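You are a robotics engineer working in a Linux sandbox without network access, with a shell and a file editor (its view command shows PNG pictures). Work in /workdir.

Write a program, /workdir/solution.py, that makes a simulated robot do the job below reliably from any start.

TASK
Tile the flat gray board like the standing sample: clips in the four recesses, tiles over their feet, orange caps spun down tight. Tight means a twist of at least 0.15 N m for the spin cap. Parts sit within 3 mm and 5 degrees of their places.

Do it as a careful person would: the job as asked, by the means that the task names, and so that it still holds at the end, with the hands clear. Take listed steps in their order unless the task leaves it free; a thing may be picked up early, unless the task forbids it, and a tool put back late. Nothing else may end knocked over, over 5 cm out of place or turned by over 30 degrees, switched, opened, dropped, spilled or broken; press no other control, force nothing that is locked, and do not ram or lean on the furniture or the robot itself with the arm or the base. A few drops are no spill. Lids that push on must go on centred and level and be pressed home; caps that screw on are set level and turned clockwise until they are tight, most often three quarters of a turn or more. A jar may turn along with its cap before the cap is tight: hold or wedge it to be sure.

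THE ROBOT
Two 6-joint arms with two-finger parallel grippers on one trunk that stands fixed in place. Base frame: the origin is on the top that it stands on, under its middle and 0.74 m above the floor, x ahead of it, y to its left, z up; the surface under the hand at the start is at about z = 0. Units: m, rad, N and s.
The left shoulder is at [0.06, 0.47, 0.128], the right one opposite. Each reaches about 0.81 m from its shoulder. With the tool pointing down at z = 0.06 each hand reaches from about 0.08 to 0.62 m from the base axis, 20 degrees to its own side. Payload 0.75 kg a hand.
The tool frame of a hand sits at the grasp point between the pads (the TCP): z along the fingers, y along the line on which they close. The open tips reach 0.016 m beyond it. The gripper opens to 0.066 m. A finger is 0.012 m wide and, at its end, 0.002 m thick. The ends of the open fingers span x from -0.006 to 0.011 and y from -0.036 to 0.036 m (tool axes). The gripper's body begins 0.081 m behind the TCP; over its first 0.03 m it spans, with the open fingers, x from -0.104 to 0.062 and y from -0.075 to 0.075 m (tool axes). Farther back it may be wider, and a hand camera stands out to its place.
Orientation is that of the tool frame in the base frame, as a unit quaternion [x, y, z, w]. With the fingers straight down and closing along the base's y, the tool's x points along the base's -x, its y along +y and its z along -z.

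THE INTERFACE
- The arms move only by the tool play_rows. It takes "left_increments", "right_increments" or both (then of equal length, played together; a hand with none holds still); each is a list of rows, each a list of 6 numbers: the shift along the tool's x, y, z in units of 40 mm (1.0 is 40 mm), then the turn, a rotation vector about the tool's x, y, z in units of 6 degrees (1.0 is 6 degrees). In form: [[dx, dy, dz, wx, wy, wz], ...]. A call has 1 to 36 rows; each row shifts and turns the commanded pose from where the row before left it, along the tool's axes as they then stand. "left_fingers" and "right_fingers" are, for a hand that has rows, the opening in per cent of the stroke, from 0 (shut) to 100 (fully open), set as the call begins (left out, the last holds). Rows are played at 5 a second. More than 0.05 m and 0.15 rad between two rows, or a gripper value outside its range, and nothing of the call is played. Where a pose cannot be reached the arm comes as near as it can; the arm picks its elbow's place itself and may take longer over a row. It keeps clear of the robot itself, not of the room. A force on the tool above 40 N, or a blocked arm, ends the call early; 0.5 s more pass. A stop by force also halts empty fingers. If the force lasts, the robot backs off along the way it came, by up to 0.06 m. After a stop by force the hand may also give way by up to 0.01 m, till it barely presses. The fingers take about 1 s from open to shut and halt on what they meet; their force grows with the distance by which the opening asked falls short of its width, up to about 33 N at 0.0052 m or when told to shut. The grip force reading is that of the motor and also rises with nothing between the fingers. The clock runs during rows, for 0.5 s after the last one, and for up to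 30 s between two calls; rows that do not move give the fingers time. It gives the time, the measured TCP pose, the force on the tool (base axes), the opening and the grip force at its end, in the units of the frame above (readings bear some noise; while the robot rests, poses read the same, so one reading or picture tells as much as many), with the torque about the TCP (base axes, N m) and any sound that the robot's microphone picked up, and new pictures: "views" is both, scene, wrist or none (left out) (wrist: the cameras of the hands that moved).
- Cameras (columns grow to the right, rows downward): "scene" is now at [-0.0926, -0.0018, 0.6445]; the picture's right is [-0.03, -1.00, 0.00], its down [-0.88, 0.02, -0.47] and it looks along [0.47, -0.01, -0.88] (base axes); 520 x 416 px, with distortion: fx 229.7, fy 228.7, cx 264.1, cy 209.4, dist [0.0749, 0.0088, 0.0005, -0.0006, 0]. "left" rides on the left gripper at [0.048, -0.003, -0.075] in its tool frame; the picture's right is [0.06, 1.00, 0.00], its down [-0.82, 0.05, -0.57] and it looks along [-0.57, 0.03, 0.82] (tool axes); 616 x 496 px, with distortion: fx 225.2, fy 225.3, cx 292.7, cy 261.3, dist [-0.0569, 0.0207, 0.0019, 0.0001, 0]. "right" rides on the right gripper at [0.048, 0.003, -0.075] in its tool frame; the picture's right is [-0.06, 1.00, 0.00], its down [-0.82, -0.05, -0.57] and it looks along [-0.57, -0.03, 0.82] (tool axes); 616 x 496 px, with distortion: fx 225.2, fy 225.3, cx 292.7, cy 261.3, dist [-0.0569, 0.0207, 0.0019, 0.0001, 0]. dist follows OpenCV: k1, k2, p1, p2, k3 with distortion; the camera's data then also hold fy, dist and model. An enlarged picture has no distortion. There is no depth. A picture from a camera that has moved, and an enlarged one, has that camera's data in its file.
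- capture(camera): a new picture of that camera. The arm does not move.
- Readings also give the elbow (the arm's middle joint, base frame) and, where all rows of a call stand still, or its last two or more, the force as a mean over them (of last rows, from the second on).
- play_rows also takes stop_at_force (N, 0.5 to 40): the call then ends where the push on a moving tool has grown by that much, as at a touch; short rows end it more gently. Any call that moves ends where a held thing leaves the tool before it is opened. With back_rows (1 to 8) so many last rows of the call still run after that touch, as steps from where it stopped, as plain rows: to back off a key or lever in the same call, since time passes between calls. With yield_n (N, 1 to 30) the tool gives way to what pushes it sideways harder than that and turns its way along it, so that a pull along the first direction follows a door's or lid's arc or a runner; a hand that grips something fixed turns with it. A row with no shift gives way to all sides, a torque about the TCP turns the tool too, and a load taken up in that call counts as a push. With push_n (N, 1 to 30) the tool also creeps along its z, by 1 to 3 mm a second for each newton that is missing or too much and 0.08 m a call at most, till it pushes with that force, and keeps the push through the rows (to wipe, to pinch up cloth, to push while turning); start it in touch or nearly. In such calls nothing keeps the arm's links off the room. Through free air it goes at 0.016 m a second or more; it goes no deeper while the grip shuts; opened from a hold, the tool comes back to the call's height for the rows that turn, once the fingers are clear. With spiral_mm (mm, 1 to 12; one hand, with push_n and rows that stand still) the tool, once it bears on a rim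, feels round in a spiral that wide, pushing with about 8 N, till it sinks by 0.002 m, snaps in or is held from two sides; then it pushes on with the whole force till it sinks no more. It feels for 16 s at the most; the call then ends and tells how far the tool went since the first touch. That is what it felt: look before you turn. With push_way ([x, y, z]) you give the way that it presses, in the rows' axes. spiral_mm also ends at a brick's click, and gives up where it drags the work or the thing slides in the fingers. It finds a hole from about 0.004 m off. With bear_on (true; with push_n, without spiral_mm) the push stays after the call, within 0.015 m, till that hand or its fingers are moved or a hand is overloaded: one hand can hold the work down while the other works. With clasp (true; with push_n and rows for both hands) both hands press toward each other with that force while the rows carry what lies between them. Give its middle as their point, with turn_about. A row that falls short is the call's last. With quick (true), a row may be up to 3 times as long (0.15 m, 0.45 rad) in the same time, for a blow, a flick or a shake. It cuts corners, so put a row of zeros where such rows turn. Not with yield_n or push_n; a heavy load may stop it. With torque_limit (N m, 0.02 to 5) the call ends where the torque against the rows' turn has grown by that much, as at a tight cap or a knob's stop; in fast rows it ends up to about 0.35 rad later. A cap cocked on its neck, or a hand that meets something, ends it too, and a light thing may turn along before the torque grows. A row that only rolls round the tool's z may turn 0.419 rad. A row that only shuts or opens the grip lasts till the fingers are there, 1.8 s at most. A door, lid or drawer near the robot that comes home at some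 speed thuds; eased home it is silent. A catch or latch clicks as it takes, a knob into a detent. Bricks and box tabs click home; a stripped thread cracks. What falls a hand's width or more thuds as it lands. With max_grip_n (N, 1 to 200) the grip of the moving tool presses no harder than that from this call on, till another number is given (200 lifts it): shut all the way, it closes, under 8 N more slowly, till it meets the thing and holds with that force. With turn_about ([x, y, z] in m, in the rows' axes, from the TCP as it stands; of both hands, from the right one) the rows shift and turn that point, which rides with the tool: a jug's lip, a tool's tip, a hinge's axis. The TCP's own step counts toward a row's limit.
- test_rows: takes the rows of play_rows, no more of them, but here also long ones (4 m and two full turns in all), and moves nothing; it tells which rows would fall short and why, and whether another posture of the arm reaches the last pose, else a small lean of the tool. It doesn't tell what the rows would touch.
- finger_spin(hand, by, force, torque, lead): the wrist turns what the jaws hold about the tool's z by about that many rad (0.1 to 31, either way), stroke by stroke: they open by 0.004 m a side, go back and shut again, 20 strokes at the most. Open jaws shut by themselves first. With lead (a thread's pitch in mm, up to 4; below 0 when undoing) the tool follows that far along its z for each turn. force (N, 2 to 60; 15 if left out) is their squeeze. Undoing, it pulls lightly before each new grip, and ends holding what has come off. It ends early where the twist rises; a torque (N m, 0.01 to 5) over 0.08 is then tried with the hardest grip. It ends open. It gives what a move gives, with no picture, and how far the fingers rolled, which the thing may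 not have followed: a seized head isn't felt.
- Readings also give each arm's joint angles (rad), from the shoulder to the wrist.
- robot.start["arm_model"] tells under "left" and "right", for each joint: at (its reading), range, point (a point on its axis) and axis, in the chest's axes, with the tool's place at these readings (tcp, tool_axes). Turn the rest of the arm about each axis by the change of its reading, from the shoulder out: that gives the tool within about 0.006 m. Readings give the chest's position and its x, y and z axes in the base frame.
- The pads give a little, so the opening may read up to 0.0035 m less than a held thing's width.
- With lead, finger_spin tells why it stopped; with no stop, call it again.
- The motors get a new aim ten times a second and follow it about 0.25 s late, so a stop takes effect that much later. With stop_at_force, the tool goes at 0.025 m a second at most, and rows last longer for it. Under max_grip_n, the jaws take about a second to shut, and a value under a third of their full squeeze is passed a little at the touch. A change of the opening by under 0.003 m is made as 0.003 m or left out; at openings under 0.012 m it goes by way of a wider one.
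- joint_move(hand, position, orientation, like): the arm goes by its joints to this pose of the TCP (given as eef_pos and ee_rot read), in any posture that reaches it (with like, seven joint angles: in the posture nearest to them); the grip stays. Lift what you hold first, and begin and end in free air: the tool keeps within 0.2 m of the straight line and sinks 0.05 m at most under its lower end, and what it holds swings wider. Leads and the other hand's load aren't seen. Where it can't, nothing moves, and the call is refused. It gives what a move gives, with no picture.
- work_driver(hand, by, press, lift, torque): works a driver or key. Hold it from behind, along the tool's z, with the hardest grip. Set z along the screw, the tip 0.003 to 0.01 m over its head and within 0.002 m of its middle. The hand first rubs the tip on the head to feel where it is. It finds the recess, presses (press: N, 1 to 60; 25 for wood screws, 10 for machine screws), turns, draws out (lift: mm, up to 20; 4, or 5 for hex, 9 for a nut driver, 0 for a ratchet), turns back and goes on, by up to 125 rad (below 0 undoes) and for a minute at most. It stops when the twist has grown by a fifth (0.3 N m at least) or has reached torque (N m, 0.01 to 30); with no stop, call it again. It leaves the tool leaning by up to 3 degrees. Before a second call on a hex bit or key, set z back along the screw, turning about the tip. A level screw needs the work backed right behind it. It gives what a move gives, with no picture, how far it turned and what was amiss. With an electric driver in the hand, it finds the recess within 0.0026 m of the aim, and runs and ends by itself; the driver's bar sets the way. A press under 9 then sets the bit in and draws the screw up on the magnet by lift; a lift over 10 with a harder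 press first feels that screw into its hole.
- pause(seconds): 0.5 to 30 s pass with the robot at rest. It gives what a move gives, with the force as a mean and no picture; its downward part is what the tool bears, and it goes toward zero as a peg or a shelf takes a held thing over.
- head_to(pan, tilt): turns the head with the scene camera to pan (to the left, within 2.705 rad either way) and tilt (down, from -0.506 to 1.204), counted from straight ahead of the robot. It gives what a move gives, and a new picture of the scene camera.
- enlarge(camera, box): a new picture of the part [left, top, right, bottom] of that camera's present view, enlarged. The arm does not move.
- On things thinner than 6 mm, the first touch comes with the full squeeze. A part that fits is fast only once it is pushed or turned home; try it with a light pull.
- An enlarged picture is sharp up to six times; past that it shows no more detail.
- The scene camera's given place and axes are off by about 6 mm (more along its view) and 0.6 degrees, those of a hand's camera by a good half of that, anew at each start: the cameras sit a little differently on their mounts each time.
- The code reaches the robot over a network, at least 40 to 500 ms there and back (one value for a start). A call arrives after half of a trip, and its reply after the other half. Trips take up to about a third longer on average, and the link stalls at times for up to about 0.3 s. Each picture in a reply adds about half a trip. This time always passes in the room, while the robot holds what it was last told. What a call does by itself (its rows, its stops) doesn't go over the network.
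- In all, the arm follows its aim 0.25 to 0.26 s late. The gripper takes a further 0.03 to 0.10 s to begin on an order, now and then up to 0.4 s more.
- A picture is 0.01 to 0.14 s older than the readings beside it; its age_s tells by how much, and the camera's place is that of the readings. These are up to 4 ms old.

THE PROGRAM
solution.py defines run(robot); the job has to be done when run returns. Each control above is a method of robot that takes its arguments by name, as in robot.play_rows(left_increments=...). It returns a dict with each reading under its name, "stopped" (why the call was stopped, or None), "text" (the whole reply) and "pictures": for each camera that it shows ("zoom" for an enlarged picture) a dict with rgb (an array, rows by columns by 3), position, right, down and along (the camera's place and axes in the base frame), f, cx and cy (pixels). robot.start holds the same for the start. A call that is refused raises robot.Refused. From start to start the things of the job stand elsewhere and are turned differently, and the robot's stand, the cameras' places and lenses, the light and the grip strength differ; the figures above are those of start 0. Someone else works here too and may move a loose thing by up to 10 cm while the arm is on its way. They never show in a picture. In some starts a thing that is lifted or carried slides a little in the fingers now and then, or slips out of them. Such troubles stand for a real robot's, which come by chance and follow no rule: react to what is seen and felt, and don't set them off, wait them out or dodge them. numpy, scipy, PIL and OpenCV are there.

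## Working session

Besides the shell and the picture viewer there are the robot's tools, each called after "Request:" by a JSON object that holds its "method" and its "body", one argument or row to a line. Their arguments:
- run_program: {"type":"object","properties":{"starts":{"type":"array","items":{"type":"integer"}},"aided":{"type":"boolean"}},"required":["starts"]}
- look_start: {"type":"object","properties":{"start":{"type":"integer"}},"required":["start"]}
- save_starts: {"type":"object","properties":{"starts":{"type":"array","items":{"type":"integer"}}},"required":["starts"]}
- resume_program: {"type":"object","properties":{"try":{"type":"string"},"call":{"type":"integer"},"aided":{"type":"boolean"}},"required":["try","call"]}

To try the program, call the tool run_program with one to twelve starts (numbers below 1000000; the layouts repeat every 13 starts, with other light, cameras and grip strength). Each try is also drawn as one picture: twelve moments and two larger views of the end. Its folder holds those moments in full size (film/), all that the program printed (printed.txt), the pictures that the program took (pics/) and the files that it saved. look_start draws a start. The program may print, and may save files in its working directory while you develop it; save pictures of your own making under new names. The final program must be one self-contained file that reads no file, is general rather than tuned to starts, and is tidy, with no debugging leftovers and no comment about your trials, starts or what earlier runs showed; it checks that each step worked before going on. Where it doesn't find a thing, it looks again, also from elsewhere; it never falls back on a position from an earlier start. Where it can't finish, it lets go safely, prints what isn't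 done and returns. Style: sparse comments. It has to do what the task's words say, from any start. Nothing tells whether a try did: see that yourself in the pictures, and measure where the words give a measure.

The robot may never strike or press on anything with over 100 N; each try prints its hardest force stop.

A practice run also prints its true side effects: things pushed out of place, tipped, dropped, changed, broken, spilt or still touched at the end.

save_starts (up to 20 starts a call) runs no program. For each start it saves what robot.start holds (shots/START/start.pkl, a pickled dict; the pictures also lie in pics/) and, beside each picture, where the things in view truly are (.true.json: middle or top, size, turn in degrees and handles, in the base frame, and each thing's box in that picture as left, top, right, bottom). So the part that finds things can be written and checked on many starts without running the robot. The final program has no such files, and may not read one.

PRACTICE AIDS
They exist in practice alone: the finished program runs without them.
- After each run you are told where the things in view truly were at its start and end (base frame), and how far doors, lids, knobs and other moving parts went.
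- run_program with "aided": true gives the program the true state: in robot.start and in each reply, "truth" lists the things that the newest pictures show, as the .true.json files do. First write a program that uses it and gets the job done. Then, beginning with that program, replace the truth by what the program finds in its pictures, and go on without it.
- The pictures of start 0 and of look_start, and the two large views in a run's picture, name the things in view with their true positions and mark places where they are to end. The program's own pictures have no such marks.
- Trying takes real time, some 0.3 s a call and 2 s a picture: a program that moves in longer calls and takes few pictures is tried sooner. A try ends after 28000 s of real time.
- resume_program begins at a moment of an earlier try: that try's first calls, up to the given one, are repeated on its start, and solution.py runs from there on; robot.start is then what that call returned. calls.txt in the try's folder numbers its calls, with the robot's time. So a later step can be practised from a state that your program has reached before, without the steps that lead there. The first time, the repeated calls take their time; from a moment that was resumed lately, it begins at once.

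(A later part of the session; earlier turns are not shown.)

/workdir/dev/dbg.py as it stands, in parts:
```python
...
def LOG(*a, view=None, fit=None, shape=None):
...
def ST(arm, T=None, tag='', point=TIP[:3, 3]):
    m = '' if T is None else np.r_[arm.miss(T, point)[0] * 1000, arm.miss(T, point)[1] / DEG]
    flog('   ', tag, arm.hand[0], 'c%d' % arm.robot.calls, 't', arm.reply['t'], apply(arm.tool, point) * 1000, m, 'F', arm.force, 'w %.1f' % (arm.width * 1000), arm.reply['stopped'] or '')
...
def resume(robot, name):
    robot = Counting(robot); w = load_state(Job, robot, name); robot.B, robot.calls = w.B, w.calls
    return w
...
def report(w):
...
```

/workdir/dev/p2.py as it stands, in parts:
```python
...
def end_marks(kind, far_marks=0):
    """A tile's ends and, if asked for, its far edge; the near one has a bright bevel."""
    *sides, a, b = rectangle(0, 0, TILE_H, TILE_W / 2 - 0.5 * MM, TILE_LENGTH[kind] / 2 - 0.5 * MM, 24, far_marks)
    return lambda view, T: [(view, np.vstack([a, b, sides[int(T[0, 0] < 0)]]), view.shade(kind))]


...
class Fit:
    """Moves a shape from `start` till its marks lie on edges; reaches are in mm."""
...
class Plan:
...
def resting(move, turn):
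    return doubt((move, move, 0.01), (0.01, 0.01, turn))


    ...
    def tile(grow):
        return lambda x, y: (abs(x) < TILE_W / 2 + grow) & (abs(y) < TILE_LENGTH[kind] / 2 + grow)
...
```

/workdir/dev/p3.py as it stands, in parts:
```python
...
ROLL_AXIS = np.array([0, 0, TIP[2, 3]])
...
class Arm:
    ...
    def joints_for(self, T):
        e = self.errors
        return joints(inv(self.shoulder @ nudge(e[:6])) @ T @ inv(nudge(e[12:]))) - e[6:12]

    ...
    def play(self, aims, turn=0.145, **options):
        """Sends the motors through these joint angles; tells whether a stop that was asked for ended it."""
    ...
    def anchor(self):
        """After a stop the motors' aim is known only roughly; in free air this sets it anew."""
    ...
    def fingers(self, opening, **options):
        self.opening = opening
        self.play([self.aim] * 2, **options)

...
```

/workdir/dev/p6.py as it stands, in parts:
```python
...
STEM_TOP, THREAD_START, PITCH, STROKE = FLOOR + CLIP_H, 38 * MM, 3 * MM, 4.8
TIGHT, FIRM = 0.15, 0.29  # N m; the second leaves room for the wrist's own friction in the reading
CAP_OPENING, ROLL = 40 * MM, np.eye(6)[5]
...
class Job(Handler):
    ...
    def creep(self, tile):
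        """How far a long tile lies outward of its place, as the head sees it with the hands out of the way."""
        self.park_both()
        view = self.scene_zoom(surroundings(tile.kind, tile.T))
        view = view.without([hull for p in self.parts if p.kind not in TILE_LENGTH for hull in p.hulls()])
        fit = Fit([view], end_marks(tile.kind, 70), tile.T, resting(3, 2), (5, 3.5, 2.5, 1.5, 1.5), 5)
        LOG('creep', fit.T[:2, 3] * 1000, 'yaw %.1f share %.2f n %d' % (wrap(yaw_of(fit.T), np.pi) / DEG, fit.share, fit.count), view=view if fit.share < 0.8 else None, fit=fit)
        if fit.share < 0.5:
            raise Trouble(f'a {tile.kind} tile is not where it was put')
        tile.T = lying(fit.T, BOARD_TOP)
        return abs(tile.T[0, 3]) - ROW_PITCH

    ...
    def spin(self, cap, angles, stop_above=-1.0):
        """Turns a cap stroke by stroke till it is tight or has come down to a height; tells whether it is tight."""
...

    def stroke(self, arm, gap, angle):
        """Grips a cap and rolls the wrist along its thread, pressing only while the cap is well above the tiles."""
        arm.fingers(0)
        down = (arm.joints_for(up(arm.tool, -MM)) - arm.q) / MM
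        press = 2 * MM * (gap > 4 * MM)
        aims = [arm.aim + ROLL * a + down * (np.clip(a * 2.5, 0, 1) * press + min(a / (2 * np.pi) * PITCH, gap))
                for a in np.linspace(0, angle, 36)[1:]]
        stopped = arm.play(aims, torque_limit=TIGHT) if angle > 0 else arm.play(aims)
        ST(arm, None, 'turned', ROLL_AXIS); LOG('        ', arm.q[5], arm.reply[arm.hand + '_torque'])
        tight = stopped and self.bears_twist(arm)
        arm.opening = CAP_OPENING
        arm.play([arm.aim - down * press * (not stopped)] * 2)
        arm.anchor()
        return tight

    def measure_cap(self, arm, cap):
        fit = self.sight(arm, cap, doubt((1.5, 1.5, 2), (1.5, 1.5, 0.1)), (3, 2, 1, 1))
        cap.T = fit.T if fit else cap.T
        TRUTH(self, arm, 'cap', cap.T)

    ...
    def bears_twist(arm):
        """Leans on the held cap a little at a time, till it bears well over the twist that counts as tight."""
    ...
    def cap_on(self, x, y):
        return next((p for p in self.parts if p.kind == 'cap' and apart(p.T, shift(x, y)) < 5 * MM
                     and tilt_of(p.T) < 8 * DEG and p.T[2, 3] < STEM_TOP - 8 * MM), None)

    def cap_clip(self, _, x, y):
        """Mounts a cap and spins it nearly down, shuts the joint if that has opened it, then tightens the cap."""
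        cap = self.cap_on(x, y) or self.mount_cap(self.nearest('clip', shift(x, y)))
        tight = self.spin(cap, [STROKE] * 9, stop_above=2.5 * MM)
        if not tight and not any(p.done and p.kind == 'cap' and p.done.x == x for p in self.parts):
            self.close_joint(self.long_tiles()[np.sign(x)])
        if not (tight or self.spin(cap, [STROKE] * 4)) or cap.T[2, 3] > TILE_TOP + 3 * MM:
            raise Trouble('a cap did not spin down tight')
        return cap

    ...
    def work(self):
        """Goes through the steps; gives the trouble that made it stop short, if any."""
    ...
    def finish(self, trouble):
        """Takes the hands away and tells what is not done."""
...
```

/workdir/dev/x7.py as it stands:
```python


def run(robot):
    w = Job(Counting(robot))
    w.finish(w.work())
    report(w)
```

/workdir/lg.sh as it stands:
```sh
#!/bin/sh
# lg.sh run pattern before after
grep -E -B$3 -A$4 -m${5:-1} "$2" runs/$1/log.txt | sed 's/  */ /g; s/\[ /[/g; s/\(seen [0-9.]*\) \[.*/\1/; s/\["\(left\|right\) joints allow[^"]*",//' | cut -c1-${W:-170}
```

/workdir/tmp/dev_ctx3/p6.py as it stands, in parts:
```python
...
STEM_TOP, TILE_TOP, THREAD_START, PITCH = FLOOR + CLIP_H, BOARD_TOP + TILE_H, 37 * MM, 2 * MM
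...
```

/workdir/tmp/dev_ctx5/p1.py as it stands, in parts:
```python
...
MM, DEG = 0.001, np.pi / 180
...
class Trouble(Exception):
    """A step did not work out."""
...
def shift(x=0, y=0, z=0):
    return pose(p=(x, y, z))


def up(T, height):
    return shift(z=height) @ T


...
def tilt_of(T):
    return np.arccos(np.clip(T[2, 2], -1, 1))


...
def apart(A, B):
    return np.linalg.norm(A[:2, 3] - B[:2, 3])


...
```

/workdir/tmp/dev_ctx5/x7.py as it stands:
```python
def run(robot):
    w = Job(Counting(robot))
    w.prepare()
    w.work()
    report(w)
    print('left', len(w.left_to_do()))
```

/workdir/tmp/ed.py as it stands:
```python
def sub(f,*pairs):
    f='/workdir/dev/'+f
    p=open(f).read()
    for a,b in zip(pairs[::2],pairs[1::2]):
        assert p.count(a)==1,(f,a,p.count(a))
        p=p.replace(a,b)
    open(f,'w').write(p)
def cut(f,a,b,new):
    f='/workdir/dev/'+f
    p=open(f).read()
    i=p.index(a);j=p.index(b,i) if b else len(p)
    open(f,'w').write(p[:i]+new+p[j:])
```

```bash
cd /workdir && cat tmp/ed.py; cp -r dev tmp/dev_ctx6; cat dev/p4.py
```

```text
def sub(f,*pairs):
    f='/workdir/dev/'+f
    p=open(f).read()
    for a,b in zip(pairs[::2],pairs[1::2]):
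        assert p.count(a)==1,(f,a,p.count(a))
        p=p.replace(a,b)
    open(f,'w').write(p)
def cut(f,a,b,new):
    f='/workdir/dev/'+f
    p=open(f).read()
    i=p.index(a);j=p.index(b,i) if b else len(p)
    open(f,'w').write(p[:i]+new+p[j:])


# ---------------------------------------------------------------- the workplace

CARRY, TILE_TOP = 72 * MM, BOARD_TOP + TILE_H
BOARD = box(-0.115, 0.115, -0.14, 0.14, 0.002, BOARD_TOP)
BARE = lattice((-0.1, -0.045, BOARD_TOP), (0.1, 0.045, BOARD_TOP), 7 * MM)
SAMPLE = shift(0.2625, 0, 0.1194) @ pose(ry(-60 * DEG))
STAND = np.vstack([apply(SAMPLE, box(-0.11, 0.25, -0.15, 0.15, 0, 0)), box(0.205, 0.36, -0.15, 0.15, 0, 0.025)])


class Part:
    def __init__(self, kind, T):
        self.kind, self.T = kind, T
        self.done, self.in_hand = None, None

    def points(self):
        return apply(self.in_hand, part_points(self.kind))

    def hulls(self):
        return [apply(self.T, s) for s in solids(self.kind)]

    @property
    def tipped(self):
        return tilt_of(self.T) > 45 * DEG

    @property
    def on_board(self):
        return (abs(apply(self.T, part_points(self.kind))[:, :2]) < (0.105, 0.125)).all(1).any()


def surroundings(kind, T):
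    P = corners(kind)
    return apply(T, box(*np.column_stack([P.min(0) - 0.012, P.max(0) + 0.012]).ravel()))


class Workplace:
    """Both arms, the cameras and what is known about the things on the bench."""

    def __init__(self, robot):
        self.robot, self.parts = robot, []
        self.arms = [Arm(robot, hand) for hand in SIDE]
        self.base, self.scene_fix, self.gains = np.eye(4), np.eye(4), 1.0
        self.fixtures, self.bench, self.picture, self.wanted = [], None, None, set()

    def robot_blocks(self):
        shoulders = [arm.shoulder @ shift(*arm.errors[:2]) for arm in self.arms]
        trunk = self.base @ shift(*np.mean([arm.errors[:2] for arm in self.arms], 0))
        return [block(trunk, (0, 0), (0, 0), (0, 0.03), 0.054),
                *(block(trunk, (-0.1, -0.2 * z), (0, 0), (z, z + 0.05), 0.03) for z in np.arange(0, 0.4, 0.05)),
                *(block(T, (-0.1, 0), (0, 0), (-0.13, -0.108), 0.108) for T in shoulders),
                *(block(T, (0, 0), (0, 0), (-0.13, 0.04), 0.07) for T in shoulders)]

    def blocks(self, but=None, above=-1.0):
        loose = [b for p in self.parts if p.in_hand is None and p is not but for b in blocks_of(p.kind, p.T)]
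        return stacked(self.robot_blocks() + self.fixtures + loose, above)

    def travel(self, arm, goal):
        for other in self.arms:
            if other is not arm:
                self.park(other)
        self.drive(arm, goal)

    def drive(self, arm, goal):
        arm.anchor()
        poses = route(arm, goal, self.blocks())
        if poses is None:
            raise Trouble(f'no clear way for the {arm.hand} hand')
        arm.follow(poses + poses[-1:])

    def park(self, arm):
        goal = arm.shoulder @ flat(0, 0, 0, 0.15 * SIDE[arm.hand]) @ shift(0.25, 0, 0.09) @ DOWN
        if apart(arm.tool, goal) > 0.04:
            self.drive(arm, goal)

    def park_both(self):
        for arm in sorted(self.arms, key=lambda a: -a.tool[2, 3]):
            self.park(arm)

    def turn_head(self, pan):
        self.picture = self.robot.head_to(pan=pan, tilt=1.05)['pictures']['scene']
        return self.scene_view(self.picture)

    def scene_view(self, picture):
        view = View(picture, self.gains)
        view.T = self.scene_fix @ view.T
        return view

    def scene_zoom(self, P):
        return self.scene_view(enlarged(self.robot, 'scene', self.scene_view(self.picture), P, 90))

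    def locate_board(self):
        """Finds the board, and from here on keeps every place in its frame."""
        self.park_both()
        for pan in (0, 0.4, -0.4):
            wide = self.turn_head(pan)
            fit = find_board(wide, Plan(0.05, 0.6, -0.45, 0.45), 28)
            if fit and fit.share > 0.6:
                break
        else:
            raise Trouble('the board is not to be seen')
        close = self.scene_zoom(apply(fit.T, box(-0.12, 0.12, -0.14, 0.14, 0, 0.02)))
        level = flat(*fit.T[:2, 3], 0, yaw_of(fit.T))
        fit = Fit([close], rim_marks, fit.T, doubt(15, (1, 1, 10)), (3, 2))
        fit = Fit([close], board_marks, pose(level[:3, :3], fit.T[:3, 3]), doubt((30, 30, 10), (0.5, 0.5, 5)), (3, 2, 1.5))
        self.scene_fix = inv(fit.T)
        self.gains = self.balance(self.scene_view(self.picture))
        self.adopt(inv(flat(*fit.T[:2, 3], 0, yaw_of(fit.T))))

    def adopt(self, base):
        self.base = base
        for arm in self.arms:
            arm.shoulder = self.base @ arm.mounting
        here, (x, y) = np.eye(4), base[:2, 3]
        self.bench = Plan(x - 0.12, x + 0.78, y - 0.76, y + 0.76, 2.5 * MM)
        self.fixtures = [
            block(here, (-0.115, 0.115), (-0.14, 0.14), (0, BOARD_TOP)),
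            *(block(here, (-0.115, 0.115), (0.122 * s, 0.14 * s), (0, RAIL_TOP)) for s in (1, -1)),
            *(block(shift(0.103 * r, 0.132 * s), (0, 0), (0, 0), (0, 0.025), 0.006) for r in (1, -1) for s in (1, -1)),
            block(here, (0.195, 0.37), (-0.155, 0.155), (0, 0.03)),
            block(SAMPLE, (-0.115, 0.23), (-0.15, 0.15), (-0.12, 0.002)),
            *(block(SAMPLE, (x, x), (y, y), (0, 0.031), 0.015) for x, y in RECESSES)]

    @staticmethod
    def balance(view):
        colour = np.median(view.colour_at(BARE), 0)
        return BOARD_COLOUR / colour * colour.mean() / BOARD_COLOUR.mean()

    def read_sample(self, x, y):
        """The kind of tile that the sample has at a place; the outer rows are long tiles."""
        view = self.scene_view(self.picture)
        colour, board = (np.median(view.colour_at(P), 0) for P in (
            apply(SAMPLE, lattice((x - 0.01, y - 0.04, 0), (x + 0.01, y + 0.04, 0), 5 * MM)), BARE))
        hue = cv2.cvtColor(colour[None, None] / 255, cv2.COLOR_RGB2HSV)[0, 0, 0]
        LOG('sample', x, y, colour, board, hue)
        if x:
            return 'white' if colour.mean() > 0.9 * board.mean() else 'grey'
        return min(('red', 'yellow', 'green'), key=lambda kind: abs(wrap(hue - TINTS[kind][0], 360)))

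    def head_views(self):
        self.park_both()
        wide, corner = self.scene_view(self.picture), self.base[:2, 3]
        region = lattice((corner[0] - 0.02, corner[1] - 0.68, 0), (corner[0] + 0.72, corner[1] + 0.64, 0), 0.04)
        uv, size = np.clip(wide.project(region), 0, wide.size), wide.size / 3.2
        starts = [np.linspace(a, b - s, int(np.ceil((b - a - s) / (0.9 * s))) + 1)
                  for a, b, s in zip(uv.min(0), uv.max(0), size)]
        boxes = [np.r_[c, c + size].astype(int).tolist() for c in np.array(list(itertools.product(*starts)))]
        return [self.scene_view(self.robot.enlarge(camera='scene', box=b)['pictures']['zoom']) for b in boxes]

    def hand_views(self, arm):
        views = []
        for swing, radius in itertools.product((0.3, -0.3, -0.85, -1.4), (0.25, 0.45)):
            goal = arm.shoulder @ flat(0, 0, 0, swing * SIDE[arm.hand]) @ shift(radius, 0, 0.06) @ DOWN
            if arm.reaches(goal, 0.1) and hand_clear(self.blocks(), goal, OPEN, 20 * MM):
                self.travel(arm, goal)
                views.append(arm.view())
        return views

    def look_over(self, spot):
        """Brings a hand's camera to face a spot from up to three sides, and yields the arm at each."""
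        def lookouts(arm):
            toward, blocks = np.arctan2(*(spot - arm.shoulder)[1::-1, 3]), self.blocks()
            sides = (next((T for back, lean in itertools.product((0.05, 0, 0.1, 0.15), (0, -15, 15, -30))
                           for T in [flat(*spot[:2, 3], 0, toward + turn * DEG) @ hand_at(-back, 0, 0.115, 0, lean * DEG)]
                           if arm.reaches(T, 0.1) and hand_clear(blocks, T, OPEN, 15 * MM)), None)
                     for turn in (-65, 0, 65, 120, -120, 30, -30))
            return arm, [T for T in sides if T is not None][:3]
        arm, goals = max(map(lookouts, sorted(self.arms, key=lambda a: apart(a.shoulder, spot))), key=lambda l: len(l[1]))
        arm.opening = OPEN
        for goal in goals:
            self.travel(arm, goal)
            yield arm

    def lacks(self, kind):
        return sum(p.kind == kind for p in self.parts) < STOCK[kind]

    def unexplained(self, views, kind):
        """The views without the sample, the known parts of this kind and what stands in front of a tile."""
        known = [p for p in self.parts if p.kind == kind or (kind in TILE_LENGTH and p.kind not in TILE_LENGTH)]
        return [view.without([STAND] + [hull for p in known for hull in p.hulls()]) for view in views]

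    def search(self, views):
        """Notes the parts, not known yet, that these views show upright on the bench."""
        for kind in filter(self.lacks, STOCK):
            known = [p.T for p in self.parts if p.kind == kind]
            for T in find_parts([view.without([BOARD]) for view in self.unexplained(views, kind)], kind, self.bench):
                if self.lacks(kind) and not Part(kind, T).on_board and not any(same_spot(kind, S, T) for S in known):
                    self.parts.append(Part(kind, T))
                    LOG('found', kind, T[:3, 3] * 1000, round(yaw_of(T) / DEG))

    def hunt(self, views):
        """Takes a close look wherever these views show the colour of a part that is missing."""
        for kind in filter(self.lacks, sorted(self.wanted)):
            size = TILE_LENGTH.get(kind, 0.04) / 2 + 0.045
            seen = traces(self.unexplained(views, kind), kind, self.bench, 0.02)
            for spot in self.bench.peaks(*seen, 0.2 if kind in TILE_LENGTH else 0.1, size / 2, 5):
                if self.lacks(kind):
                    LOG('trace', kind, spot[:2, 3] * 1000)
                    x, y = spot[:2, 3]
                    region = (x - size, x + size, y - size, y + size)
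                    close = self.unexplained([arm.view(box(*region, 0, 0.04)) for arm in self.look_over(spot)], kind)
                    KEEP(close, kind, region)
                    T = find_fallen(close, kind, Plan(*region)) if close else None
                    if T is not None and all(apart(p.T, T) > 12 * MM for p in self.parts if p.kind == kind):
                        self.parts.append(Part(kind, T))
                        TRUTH(self, None, kind, T)
        self.search(views)

    def find_missing(self):
        if any(map(self.lacks, self.wanted)):
            self.hunt(self.head_views())

    def calibrate(self, arm):
        """Learns where the arm's camera sits and how its readings err, from views of its fingers and the board."""
        fit = Fit([arm.lens.moved(arm.mount)], finger_marks(self.robot.start[arm.hand + '_gripper_width']), np.eye(4),
                  doubt(3, 0.4, arm.mount[:3, 3]), (9, 7, 5, 3, 2, 1, 1))
        arm.mount = inv(fit.T) @ arm.mount
        toward = np.arctan2(*-arm.shoulder[1::-1, 3])
        for back, aside, height, turn, lean in ((0.08, 0, 0.12, 0, 0), (0.06, 0.07, 0.09, -55, 0), (0.06, -0.07, 0.09, 55, 0),
                                                (0.15, 0, 0.08, 0, 12), (0.03, -0.04, 0.09, 125, 0),
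                                                (0.03, 0.04, 0.09, -125, 0), (0.07, 0, 0.075, 0, -8)):
            poses = (flat(0, 0, height, toward) @ flat(-back - more, aside, 0, turn * DEG) @ DOWN @ pose(ry(-lean * DEG))
                     for more in np.arange(0, 0.15, 0.02))
            goal = next((T for T in poses if arm.reaches(T, 0.12) and hand_clear(self.blocks(), T, OPEN, 15 * MM)), None)
            if goal is None:
                continue
            self.travel(arm, goal)
            view = arm.view()
            fit = Fit([view], rim_marks, np.eye(4), doubt(4, 1), (8, 6, 4, 2))
            if not arm.sightings or fit.share < 0.85:
                fit = find_board(view, Plan(-0.16, 0.16, -0.18, 0.18, 3 * MM), 12, (-8, -4, 0, 4, 8)) or fit
            fit = Fit([view], board_marks, fit.T, doubt(5, 2), (2, 1.5, 1, 1))
            LOG(arm.hand, 'board', unnudge(fit.T) * U, round(fit.share, 2), fit.count)
            if fit.share > 0.85 and fit.count > 300:
                arm.learn(fit)
                if len(arm.sightings) == 1:
                    arm.gains = self.balance(view.moved(arm.tool @ arm.mount))
        if len(arm.sightings) < 4:
            raise Trouble(f'the {arm.hand} camera did not make out the board')

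    def sight(self, arm, part, prior, reaches, marks=None, tries=(), least=0.6):
        """Fits a part, lying or held, in a close picture, if need be from other first guesses; None if it is not there."""
        T = part.T if part.in_hand is None else arm.tool @ part.in_hand
        marks = marks or marks_of(part.kind, not part.tipped)
        others = [hull for p in self.parts if p is not part and p.in_hand is None
                  and p.kind not in TILE_LENGTH and T[2, 3] < p.T[2, 3] + 0.02 for hull in p.hulls()]
        view = arm.view(surroundings(part.kind, T))
        view = view.without(others + [BOARD] * bool(T[2, 3] < 5 * MM and tilt_of(T) < 3 * DEG))
        fit = Fit([view], marks, T, prior, reaches)
        if fit.share < 0.8:
            fit = max([fit] + [Fit([view], marks, T @ other, prior, reaches) for other in tries], key=lambda f: f.count * f.share)
        colour, seen = overlap(view, part.kind, fit.T)
        LOG('sight', part.kind, part.in_hand is not None, unnudge(inv(T) @ fit.T) * U, 'share %.2f n %d colour %.2f seen %.2f' % (fit.share, fit.count, colour, seen), view=view, fit=fit)
        tinted = colour > 0.2 or part.kind in TILE_LENGTH or part.in_hand is not None
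        return fit if fit.share > least and fit.count > 15 and tinted else None
```

```bash
cd /workdir && for d in runs/033_start*; do echo $d $(grep -c TROUBLE $d/log.txt) $(grep TROUBLE $d/log.txt | sort | uniq -c | tr -s ' ' | tr '\n' ';'); done; W=200 ./lg.sh 033_start123 "did not sit down" 16 6
```

```text
runs/033_start105 0
runs/033_start109 0
runs/033_start112 1 1 TROUBLE a red part is no longer in its place;
runs/033_start117 1 1 TROUBLE a red part is no longer in its place;
runs/033_start119 0
runs/033_start120 9 6 TROUBLE a cap did not spin down tight; 1 TROUBLE a cap part is no longer in its place; 1 TROUBLE a clip part is no longer in its place; 1 TROUBLE stopped in row 5 (right hand): the held thing left the tool; the commanded pose is now the measured one;
runs/033_start123 1 1 TROUBLE a clip did not sit down in its recess;
runs/033_start124 0
runs/033_start126 0
runs/033_start129 3 1 TROUBLE a cap part is no longer in its place; 1 TROUBLE stopped in row 4 (right hand): the held thing left the tool; the commanded pose is now the measured one; 1 TROUBLE stopped in row 5 (left hand): the held thing left the tool; the commanded pose is now the measured one;
 aligned r c57 t 158.8 [30.96 69.63 21.11] [-0.34 -0.37 1.01 -0.08 0.42 0.25] F [-1.3 -0.2 0.1] w 1.3 
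 sunk r c59 t 161.1 [31.85 69.92 13.5 ] [0.55 -0.08 -0.1 0.1 -0.01 -0.21] F [1.8 3.7 7.9] w 1.3 
#5 sight clip False [1.79 -0.33 0.47 -2.66 -0.51 -0.46] share 1.00 n 48 colour 0.98 seen 1.00
 TRUTH clip [32. 70. 35.] yaw 0 tilt 0 [0.013, 0.056] {} est [33.09 69.67 14.07] -0.5
CHECKPOINT 63 165.7 cpu 23
 STEP 0 seat_clip clip -0.031 0.07
 fetch clip [1.4 -216.2 0. ] right direct [-31.3 70. 13.6] lean -7 y 0 cost 2.0
#6 sight clip False [-0.23 1.24 -0.37 -0.59 -0.01 -2.9 ] share 0.93 n 71 colour 0.99 seen 1.00
#7 sight clip False [0.35 -0.47 0.65 0.12 -0.04 -0.04] share 0.79 n 63 colour 0.97 seen 1.00
 grasp r c69 t 175.3 [0.94 -216.82 21.95] [0.39 -1.05 -1.07 0.37 -0.27 -0.02] F [1.7 1.7 1.1] w 40.4 
#8 sight clip True [-0.06 0.19 -0.44 1.28 -0.06 -0.17] share 0.98 n 46 colour 0.97 seen 0.75
#9 sight clip True [-0.04 0.36 0.28 0.26 -0.12 -0. ] share 1.00 n 46 colour 0.97 seen 0.75
 aligned r c83 t 194.7 [-32.48 69.19 16.76] [-1.18 -0.81 -3.34 -2. 1.24 0. ] F [-3.9 -8.3 -0.9] w 1.3 
 sunk r c85 t 196.8 [-30.74 70.72 14.78] [0.56 0.72 1.18 -1.59 0.85 -0.08] F [1.9 1.7 12.5] w 1.3 
#10 sight clip False [0.67 -0.23 1.13 -0.55 -4.89 0.96] share 1.00 n 63 colour 0.97 seen 1.00
 TRUTH clip [-31. 71. 36.] yaw 1 tilt 5 [0.013, 0.059] {} est [-31.97 70.23 14.73] 0.9
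 TROUBLE a clip did not sit down in its recess
CHECKPOINT 89 201.5 cpu 24
CHECKPOINT 90 203.6 cpu 24
 inspect clip [31.3 70. ] yaw -0.3 share 0.93 n 53
 STEP 0 seat_clip clip -0.031 0.07
 clear clip [-31.97 70.23 14.73] tilt 5 left tool tilt 5
#11 sight clip False [0.53 -0.33 -0.74 1. 0.14 -0.31] share 1.00 n 70 colour 0.97 seen 1.00
```

```bash
cd /workdir/tmp && python3 - <<'EOF'
from ed import *
cut('p6.py','    def stroke(self, arm, gap, angle):','    def measure_cap(','''    def stroke(self, arm, gap, angle):
        """Grips a cap and rolls the wrist along its thread. A hand that lagged would lift the clip out of its recess,
        so it bears down; at the tiles only lightly, since the cap would drag them."""
        press = np.clip((2.4 if gap > 2.4 * MM else 0.5) - arm.force[2], 0, 4) * 1.2 * MM
        arm.fingers(0)
        down = (arm.joints_for(up(arm.tool, -MM)) - arm.q) / MM
        aims = [arm.aim + ROLL * a + down * (min(abs(a) * 4, 1) * press + min(a / (2 * np.pi) * PITCH, gap))
                for a in np.linspace(0, angle, 36)[1:]]
        stopped = arm.play(aims, torque_limit=TIGHT) if angle > 0 else arm.play(aims)
        ST(arm, None, 'turned', ROLL_AXIS); LOG('        ', arm.q[5], arm.reply[arm.hand + '_torque'])
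        tight = stopped and self.bears_twist(arm)
        arm.opening = CAP_OPENING
        arm.play([arm.aim - down * press * (not stopped)] * 2)
        arm.anchor()
        return tight

''')
sub('p6.py',"apart(p.T, shift(x, y)) < 5 * MM\n                     and tilt_of(p.T) < 8 * DEG and","apart(p.T, shift(x, y)) < 12 * MM\n                     and tilt_of(p.T) < 12 * DEG and",
"""        if not (tight or self.spin(cap, [STROKE] * 4)) or cap.T[2, 3] > TILE_TOP + 3 * MM:
            raise Trouble('a cap did not spin down tight')
""","""        if not (tight or self.spin(cap, [STROKE] * 4)):
            raise Trouble('a cap did not spin down tight')
        if cap.T[2, 3] > TILE_TOP + 2.7 * MM:
            self.spin(cap, [-STROKE] * 2)
            raise Trouble('a cap went tight too early')
""")
EOF
cd /workdir; grep -h -A3 " twist " runs/03[13]_start*/log.txt | grep "TRUTH cap" | sed 's/.*est \[//' | awk '{print $3}' | tr -d ']' | sort -n | tr '\n' ' '
cat > dev/x15.py <<'EOF'


def run(robot):
    w = resume(robot, '/workdir/runs/033_start120/state508.pkl')
    w.finish(w.work())
    report(w)
EOF
./build.sh dev/dbg.py dev/x15.py && python3 tmp/names.py; grep -n "^50[0-9]\|^ *50[0-9]" runs/033_start120/calls.txt | cut -c1-100
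```

```text
25.52 25.96 26.27 26.44 26.47 26.5 26.56 26.56 26.63 26.66 26.66 26.68 26.68 26.7 26.72 26.74 26.74 26.75 26.78 26.78 26.78 26.79 26.8 26.82 26.82 26.85 26.86 26.87 26.88 26.89 26.91 26.93 26.93 26.93 26.95 26.95 26.99 27. 27. 27. 27.01 27.02 27.02 27.04 27.04 27.05 27.07 27.12 27.14 27.15 27.15 27.15 27.15 27.19 27.19 27.19 27.2 27.2 27.22 27.23 27.23 27.25 27.26 27.27 27.27 27.28 27.3 27.31 27.31 27.34 27.35 27.37 27.38 27.39 27.4 27.4 27.41 27.42 27.44 27.45 27.48 27.5 28.06 29.81 29.84 29.99 30.06 30.22 30.59 undefined set()
self attrs undefined set()
unused ['st', 'truth_of', 'run', 'seat_clip', 'lay_half', 'lay_long', 'cap_clip', 'MOVES']
500:500 799.1 s play_rows
501:501 800.2 s play_rows
502:502 801.2 s play_rows
503:503 802.3 s play_rows
504:504 803.6 s play_rows
505:505 804.4 s joint_move
506:506 805.5 s play_rows
507:507 805.7 s enlarge
508:508 806.0 s capture
509:509 807.3 s play_rows
```

Request:
{"method": "resume_program", "body": {
  "try": "033_start120",
  "call": 508,
  "aided": true
}}

```text
start 120: the program ran to its end; ended at 1288 s after 287 calls; force stops 0; side effects: none; picture: runs/034_start120/film.png
truly, at the start (base frame, m): red half tile middle [0.458, -0.479, 0.005], turned 93.0 degrees; yellow half tile middle [0.299, -0.293, 0.005], turned -18.0 degrees; white long tile middle [0.168, 0.152, 0.005], turned 91.0 degrees; white long tile middle [0.494, 0.208, 0.005], turned -114.0 degrees; leveling clip middle [0.179, -0.266, 0.022], turned 40.0 degrees; leveling clip middle [0.074, -0.293, 0.022], turned -167.0 degrees; leveling clip middle [0.329, -0.489, 0.022], turned -118.0 degrees; leveling clip middle [0.426, -0.57, 0.022], turned -86.0 degrees; spin cap middle [0.476, 0.005, 0.013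], turned -16.0 degrees; spin cap middle [0.468, -0.29, 0.013], turned -28.0 degrees; spin cap middle [0.467, -0.172, 0.013], turned -179.0 degrees; spin cap middle [0.298, -0.62, 0.013], turned -140.0 degrees; green half tile middle [0.255, -0.415, 0.005], turned 0.0 degrees; grey long tile middle [0.325, 0.21, 0.005], turned -90.0 degrees
truly, at the end (base frame, m): red half tile middle [0.319, -0.039, 0.021], turned 89.0 degrees; yellow half tile middle [0.319, -0.159, 0.021], turned 92.0 degrees; white long tile middle [0.381, -0.1, 0.021], turned 90.0 degrees; white long tile middle [0.25, -0.1, 0.021], turned -88.0 degrees; leveling clip middle [0.289, -0.17, 0.035], turned -93.0 degrees; leveling clip middle [0.289, -0.031, 0.035], turned -93.0 degrees; leveling clip middle [0.35, -0.171, 0.035], turned 89.0 degrees; spin cap middle [0.289, -0.031, 0.039], turned -74.0 degrees; spin cap middle [0.289, -0.17, 0.039], turned -2.0 degrees; spin cap middle [0.35, -0.171, 0.039], turned 47.0 degrees; spin cap middle [0.35, -0.031, 0.039], turned -74.0 degrees; green half tile middle [0.255, -0.415, 0.005], turned 0.0 degrees; grey long tile middle [0.325, 0.21, 0.005], turned -90.0 degrees
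c544 cap_clip a cap went tight too early
displaced white
c604 cap_clip a white tile is not where it was put
displaced white
displaced white
Seems out of place: the white part at (-62, 0) mm from the middle of the board.
```

```bash
cd /workdir && grep -E "STEP|TROUBLE|ALL|TRUTH cap|turned|twist|creep|DISPL|inspect white|END" runs/034_start120/log.txt | sed 's/  */ /g; s/\[ /[/g' | cut -c1-150 | head -70
```

```text
 inspect white [60.17 0.02] yaw -0.2 share 1.00 n 175
 inspect white [-62.49 0.45] yaw -0.7 share 0.89 n 155
 STEP 3 cap_clip cap -0.031 -0.07
 TRUTH cap [-33. -70. 42.] yaw 71 tilt 1 [0.029, 0.055] {} est [-32.8 -69.76 30.52] 30.0
 turned r c517 t 824.2 [-34.43 -67.75 44.1 ] F [1.2 3.9 0.8] w 25.3 stopped in row 3 (right hand): the torque grew by the amount asked; the commanded 
 twist [0.0, -0.24, -0.05, 0.09, 0.51, 0.45]
 TRUTH cap [-34. -69. 42.] yaw 68 tilt 1 [0.029, 0.055] {} est [-33.48 -69.21 30.17] 30.0
 ALL r(-1,61)-1 y(-2,-62)-1 w(61,0)0 w(-64,0)-1 c(30,69)-2 c(-34,-69)-16 c(-31,70)-1
 TRUTH cap [-34. -69. 42.] yaw 68 tilt 1 [0.029, 0.055] {} est [-34.23 -69.36 29.72] 30.0
 turned r c533 t 854.2 [-34.33 -70.4 43.57] F [-0.9 1.1 7.2] w 25.6 
 TRUTH cap [-32. -70. 44.] yaw -15 tilt 1 [0.031, 0.057] {} est [-32.01 -69.68 31.56] 30.0
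 turned r c540 t 869.6 [-30.25 -69.83 44.89] F [1.7 1.8 0.1] w 25.3 
 TRUTH cap [-31. -70. 43.] yaw 78 tilt 0 [0.03, 0.056] {} est [-31.12 -69.96 31.57] 30.0
 ALL r(-1,61)-1 y(0,-58)1 w(61,0)0 w(-69,0)3 c(30,69)-1 c(-31,-70)2 c(-31,70)-1
 TROUBLE a cap went tight too early
 inspect white [60.36 0.06] yaw -0.2 share 1.00 n 175
#8 inspect white [-64.49 -0.5 ] yaw -0.3 share 0.31 n 54
#9 inspect white [-65.02 -0.88] yaw 0.1 share 0.34 n 46
#10 inspect white [-62.93 -1.2 ] yaw -0.5 share 0.33 n 58
#11 inspect white [-64.44 -0.86] yaw -0.3 share 0.27 n 43
 DISPLACED white
 STEP 3 cap_clip cap -0.031 -0.07
 TRUTH cap [-31. -70. 43.] yaw 78 tilt 0 [0.03, 0.056] {} est [-31.23 -69.99 31.54] 30.0
 turned r c560 t 908.8 [-31.13 -70.5 41.1 ] F [-0.4 0.1 7.5] w 25.2 
 TRUTH cap [-31. -70. 41.] yaw -17 tilt 0 [0.028, 0.054] {} est [-30.64 -69.81 29.48] 30.0
 turned r c568 t 924.5 [-29.93 -68.74 40.86] F [-0.5 0.1 2.7] w 25.3 stopped in row 28 (right hand): the torque grew by the amount asked; the commande
 twist [0.0, -0.08, 0.13, 0.12, 0.11, 0.09, 0.15, 0.1, 0.13, 0.16, 0.14, 0.17, 0.07, 0.18, 0.18, 0.16, 0.15, 0.22, 0.24, 0.21, 0.18, 0.2, 0.21, 0.2, 0
 TRUTH cap [-30. -70. 41.] yaw 86 tilt 1 [0.027, 0.054] {} est [-30.48 -69.87 28.28] 30.0
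 ALL r(-1,61)-1 y(0,-60)1 w(61,0)0 w(-69,0)2 c(31,69)-1 c(-30,-70)-4 c(-31,70)-1 c(31,-71)1
 creep [61.02 -0.07] yaw -0.0 share 1.00 n 118
#16 creep [-59.75 0.19] yaw -2.0 share 0.32 n 31
 TROUBLE a white tile is not where it was put
 inspect white [60.39 0.06] yaw -0.2 share 1.00 n 175
#17 inspect white [-64.58 0.17] yaw -0.4 share 0.33 n 58
#18 inspect white [-65.59 -0.54] yaw -0.3 share 0.30 n 40
#19 inspect white [-63.76 -0.25] yaw -0.8 share 0.36 n 62
#20 inspect white [-64.3 -0.35] yaw -0.6 share 0.29 n 47
 DISPLACED white
 STEP 3 cap_clip cap 0.031 -0.07
 TRUTH cap [31. -71. 51.] yaw -30 tilt 0 [0.038, 0.064] {} est [31.07 -70.26 39.26] 60.0
 turned r c640 t 1020.2 [30.43 -71.45 50.96] F [-0.8 0. 1.9] w 26.6 
 TRUTH cap [31. -70. 49.] yaw 55 tilt 0 [0.036, 0.062] {} est [30.91 -70.6 36.5 ] 60.0
 turned r c647 t 1035.7 [31.12 -69.75 45.93] F [-1.2 -0.7 3.3] w 27.0 
 TRUTH cap [31. -70. 46.] yaw -39 tilt 0 [0.033, 0.059] {} est [31.3 -69.68 34.38] 60.0
 turned r c654 t 1050.9 [30.66 -71.66 43.29] F [-0.8 -0.1 2.5] w 27.2 
 TRUTH cap [31. -70. 44.] yaw 48 tilt 0 [0.031, 0.057] {} est [31.29 -69.99 32.22] 60.0
 turned r c660 t 1065.2 [30.6 -71.23 40.82] F [-2.2 -1.4 3.9] w 27.2 
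 TRUTH cap [31. -70. 42.] yaw -44 tilt 0 [0.029, 0.055] {} est [31.19 -69.76 30.31] 60.0
 turned r c666 t 1079.6 [30.97 -70.64 37.86] F [-0.7 -0.6 8.3] w 27.2 
 TRUTH cap [31. -70. 40.] yaw 44 tilt 0 [0.027, 0.053] {} est [31.21 -69.87 28.14] 60.0
 TRUTH cap [31. -70. 40.] yaw 44 tilt 0 [0.027, 0.053] {} est [30.99 -69.72 27.84] 60.0
 ALL r(-1,61)0 y(-1,-59)2 w(61,0)0 w(-69,0)2 c(31,69)-1 c(-31,70)-1 c(31,-70)-2
 TRUTH cap [31. -70. 40.] yaw 44 tilt 0 [0.027, 0.053] {} est [30.7 -69.9 27.9] 60.0
 turned r c683 t 1100.8 [30.56 -70.47 40.71] F [1. 0.5 -0.2] w 27.2 stopped in row 12 (right hand): the torque grew by the amount asked; the commanded
 twist [0.0, -0.18, 0.2, 0.25, 0.23, 0.31, 0.25, 0.31, 0.35]
 TRUTH cap [30. -71. 39.] yaw -43 tilt 0 [0.026, 0.052] {} est [30.17 -71.79 26.51] 60.0
 ALL r(-1,61)-1 y(-1,-59)2 w(61,0)0 w(-70,0)2 c(30,69)-2 c(-31,-70)-3 c(-31,70)-1 c(30,-71)-2
 creep [60.82 -0.23] yaw -0.2 share 1.00 n 118
#37 creep [-57.77 0.67] yaw -0.6 share 0.73 n 70
 STEP 3 cap_clip cap -0.031 0.07
 TRUTH cap [-31. 69. 51.] yaw 29 tilt 0 [0.038, 0.064] {} est [-30.63 69.31 38.88] -29.9
 turned r c729 t 1172.3 [-31.15 69.93 47.66] F [0.6 1.7 0.3] w 26.5 
 TRUTH cap [-31. 70. 49.] yaw -64 tilt 0 [0.036, 0.062] {} est [-30.52 69.85 36.71] -29.9
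 turned r c734 t 1185.9 [-30.31 68.71 44.42] F [-0.5 -0.9 3. ] w 26.9 
 TRUTH cap [-31. 70. 46.] yaw 22 tilt 0 [0.033, 0.059] {} est [-30.28 70.61 34.24] -29.9
 turned r c743 t 1202.9 [-30.53 70.38 44.5 ] F [0.8 0.6 5.2] w 27.2 
 TRUTH cap [-31. 71. 44.] yaw -72 tilt 0 [0.031, 0.057] {} est [-30.01 70.92 32.09] -29.9
 turned r c751 t 1219.4 [-30.07 69.23 42.03] F [-1.4 -3.2 4.7] w 27.2 
 TRUTH cap [-31. 71. 42.] yaw 14 tilt 0 [0.029, 0.055] {} est [-29.79 71.31 29.95] -29.9
 turned r c757 t 1234.4 [-30.14 69.29 39.42] F [-0.2 -2. 3.9] w 27.2 
```

```bash
cd /workdir && grep -n "class Fit" -A62 dev/p2.py; grep -n "def end_marks" -A16 dev/p2.py; grep -h "creep" runs/03[13]_start*/log.txt | sed 's/.*share//' | sort | uniq -c | sort -k2 -n | head -20
```

```text
292:class Fit:
293-    """Moves a shape from `start` till its marks lie on edges; reaches are in mm."""
294-
295-    def __init__(self, views, marks, start, prior, reaches, least=2.5):
296-        self.T, self.info, self.share, self.count = start, np.zeros((6, 6)), 0.0, 0
297-        for reach in reaches:
298-            found = [find_edges(v, image, self.T, m, reach * MM)
299-                     for view in views for v, m, image in marks(view, self.T)]
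300-            found = [f for f in found if f]
301-            if not found:
302-                self.share, self.count = 0.0, 0
303-                return
304-            peak, span = (np.concatenate([f[k] for f in found]) for k in (4, 5))
305-            for _ in range(4):
306-                miss, J = (np.concatenate(a) for a in zip(*(self.residuals(*f[:4]) for f in found)))
307-                weight = (peak > least) / (1 + (miss / np.maximum(0.6, span / 4)) ** 2)
308-                self.info = J.T @ (J * weight[:, None])
309-                pull = J.T @ (weight * miss) + prior @ unnudge(inv(start) @ self.T)
310-                self.T = self.T @ nudge(-np.linalg.solve(self.info + prior, pull))
311-            self.marks = np.vstack([f[1] for f in found])
312-            self.good = (peak > least) & (abs(miss) < np.maximum(1.0, span / 2.5))
313-            self.share, self.count = self.good.mean(), int(self.good.sum())
314-
315-    def residuals(self, view, marks, target, normal):
316-        P, C = marks[:, :3], inv(view.T) @ self.T
317-        Q = apply(C, P)
318-        g = normal * view.f / Q[:, 2:]
319-        g = np.column_stack([g, -(g * Q[:, :2]).sum(1) / Q[:, 2]]) @ C[:3, :3]
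320-        return ((view.project(apply(self.T, P)) - target) * normal).sum(1), np.hstack([g, np.cross(P, g)])
321-
322-
323-# ---------------------------------------------------------------- searching the bench
324-
325-class Plan:
326-    """A grid over the bench on which pictures are compared with outlines."""
327-
328-    def __init__(self, x0, x1, y0, y1, cell=2 * MM):
329-        self.cell = cell
330-        self.X, self.Y = np.meshgrid(np.arange(x0, x1, cell), np.arange(y0, y1, cell), indexing='ij')
331-
332-    def spread(self, views, image_of, z):
333-        P = np.stack([self.X, self.Y, np.full_like(self.X, z)], -1)
334-        layers = [view.lookup(image_of(view), P) for view in views]
335-        count = sum(seen.astype(np.float32) for _, seen in layers)
336-        return sum(value * seen for value, seen in layers) / np.maximum(count, 1), np.minimum(count, 1)
337-
338-    def stencil(self, inside, radius, yaw):
339-        k = np.arange(-int(radius / self.cell), int(radius / self.cell) + 1) * self.cell
340-        x, y = np.meshgrid(k, k, indexing='ij')
341-        mask = inside(x * np.cos(yaw) + y * np.sin(yaw), y * np.cos(yaw) - x * np.sin(yaw)).astype(np.float32)
342-        return mask / mask.sum()
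343-
344-    def match(self, value, seen, inner, outer, radius, yaws):
345-        """For each cell the best contrast between two regions round it, and the turn that gives it."""
346-        best, turn = np.full(value.shape, -np.inf), np.zeros(value.shape)
347-        for yaw in yaws:
348-            means = []
349-            for region in (inner, outer):
350-                k = self.stencil(region, radius, yaw)
351-                total, share = (cv2.filter2D(a.astype(np.float32), -1, k, borderType=cv2.BORDER_CONSTANT)
352-                                for a in (value * seen, seen))
353-                means.append(total / np.maximum(share, 0.7))
354-            contrast = means[0] - means[1]
249:def end_marks(kind, far_marks=0):
250-    """A tile's ends and, if asked for, its far edge; the near one has a bright bevel."""
251-    *sides, a, b = rectangle(0, 0, TILE_H, TILE_W / 2 - 0.5 * MM, TILE_LENGTH[kind] / 2 - 0.5 * MM, 24, far_marks)
252-    return lambda view, T: [(view, np.vstack([a, b, sides[int(T[0, 0] < 0)]]), view.shade(kind))]
253-
254-
255-def find_edges(view, image, T, marks, reach):
256-    """Looks across each mark for an edge; a one-channel image must brighten outward."""
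257-    P = apply(T, marks[:, :3])
258-    uv = view.project(P)
259-    keep = view.shows(uv)
260-    marks, P, uv = marks[keep], P[keep], uv[keep]
261-    if not len(P):
262-        return None
263-    along = view.project(P + marks[:, 3:6] @ T[:3, :3].T * 1e-4) - uv
264-    along /= np.linalg.norm(along, axis=1, keepdims=True) + 1e-12
265-    normal = along[:, ::-1] * [-1, 1]
      1  0.61 n 68
      1  0.97 n 105
      1  1.00 n 106
      1  1.00 n 107
      1  1.00 n 109
      1  1.00 n 111
      1  1.00 n 97
      4  1.00 n 95
      9  1.00 n 92
     12  1.00 n 99
     18  1.00 n 100
     23  1.00 n 96
     61  1.00 n 118
```

```bash
cd /workdir/tmp && python3 - <<'EOF'
from ed import *
sub('p6.py',"""        fit = Fit([view], end_marks(tile.kind, 70), tile.T, resting(3, 2), (5, 3.5, 2.5, 1.5, 1.5), 5)
""","""        guesses = [shift(np.sign(tile.T[0, 3]) * out * MM) @ tile.T for out in (0, 5, 10)]
        fit = max((Fit([view], end_marks(tile.kind, 70), T, resting(3, 2), (5, 3.5, 2.5, 1.5, 1.5), 5) for T in guesses),
                  key=lambda f: min(f.share, 0.9))
""")
EOF
cd /workdir; ./build.sh dev/dbg.py dev/x15.py && python3 tmp/names.py
```

```text
undefined set()
self attrs undefined set()
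unused ['st', 'truth_of', 'run', 'seat_clip', 'lay_half', 'lay_long', 'cap_clip', 'MOVES']
```

Request:
{"method": "resume_program", "body": {
  "try": "033_start120",
  "call": 508,
  "aided": true
}}

```text
start 120: the program ran to its end; ended at 1332 s after 302 calls; force stops 0; side effects: none; picture: runs/035_start120/film.png
truly, at the start (base frame, m): red half tile middle [0.458, -0.479, 0.005], turned 93.0 degrees; yellow half tile middle [0.299, -0.293, 0.005], turned -18.0 degrees; white long tile middle [0.168, 0.152, 0.005], turned 91.0 degrees; white long tile middle [0.494, 0.208, 0.005], turned -114.0 degrees; leveling clip middle [0.179, -0.266, 0.022], turned 40.0 degrees; leveling clip middle [0.074, -0.293, 0.022], turned -167.0 degrees; leveling clip middle [0.329, -0.489, 0.022], turned -118.0 degrees; leveling clip middle [0.426, -0.57, 0.022], turned -86.0 degrees; spin cap middle [0.476, 0.005, 0.013], turned -16.0 degrees; spin cap middle [0.468, -0.29, 0.013], turned -28.0 degrees; spin cap middle [0.467, -0.172, 0.013], turned -179.0 degrees; spin cap middle [0.298, -0.62, 0.013], turned -140.0 degrees; green half tile middle [0.255, -0.415, 0.005], turned 0.0 degrees; grey long tile middle [0.325, 0.21, 0.005], turned -90.0 degrees
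truly, at the end (base frame, m): red half tile middle [0.32, -0.039, 0.021], turned 90.0 degrees; yellow half tile middle [0.319, -0.16, 0.021], turned 90.0 degrees; white long tile middle [0.381, -0.1, 0.021], turned 90.0 degrees; white long tile middle [0.258, -0.099, 0.021], turned -90.0 degrees; leveling clip middle [0.351, -0.031, 0.035], turned 89.0 degrees; leveling clip middle [0.289, -0.17, 0.035], turned -91.0 degrees; leveling clip middle [0.289, -0.029, 0.035], turned -91.0 degrees; leveling clip middle [0.351, -0.171, 0.035], turned 89.0 degrees; spin cap middle [0.289, -0.029, 0.039], turned -60.0 degrees; spin cap middle [0.289, -0.17, 0.039], turned -1.0 degrees; spin cap middle [0.351, -0.171, 0.039], turned 38.0 degrees; spin cap middle [0.351, -0.031, 0.039], turned -74.0 degrees; green half tile middle [0.255, -0.415, 0.005], turned 0.0 degrees; grey long tile middle [0.325, 0.21, 0.005], turned -90.0 degrees
c549 cap_clip a cap went tight too early
displaced white
ease off
```

```bash
cd /workdir && ./build.sh dev/dbg.py dev/x7.py && python3 tmp/names.py && ls runs/035_start120 | grep -v "^v[0-9]" | head -30
```

```text
undefined set()
self attrs undefined set()
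unused ['st', 'truth_of', 'resume', 'run', 'seat_clip', 'lay_half', 'lay_long', 'cap_clip', 'MOVES']
calls.txt
film
film.png
log.txt
moves.pkl
pics
printed.txt
solution.py
state508.pkl
state549.pkl
state551.pkl
state611.pkl
state638.pkl
state721.pkl
state808.pkl
```

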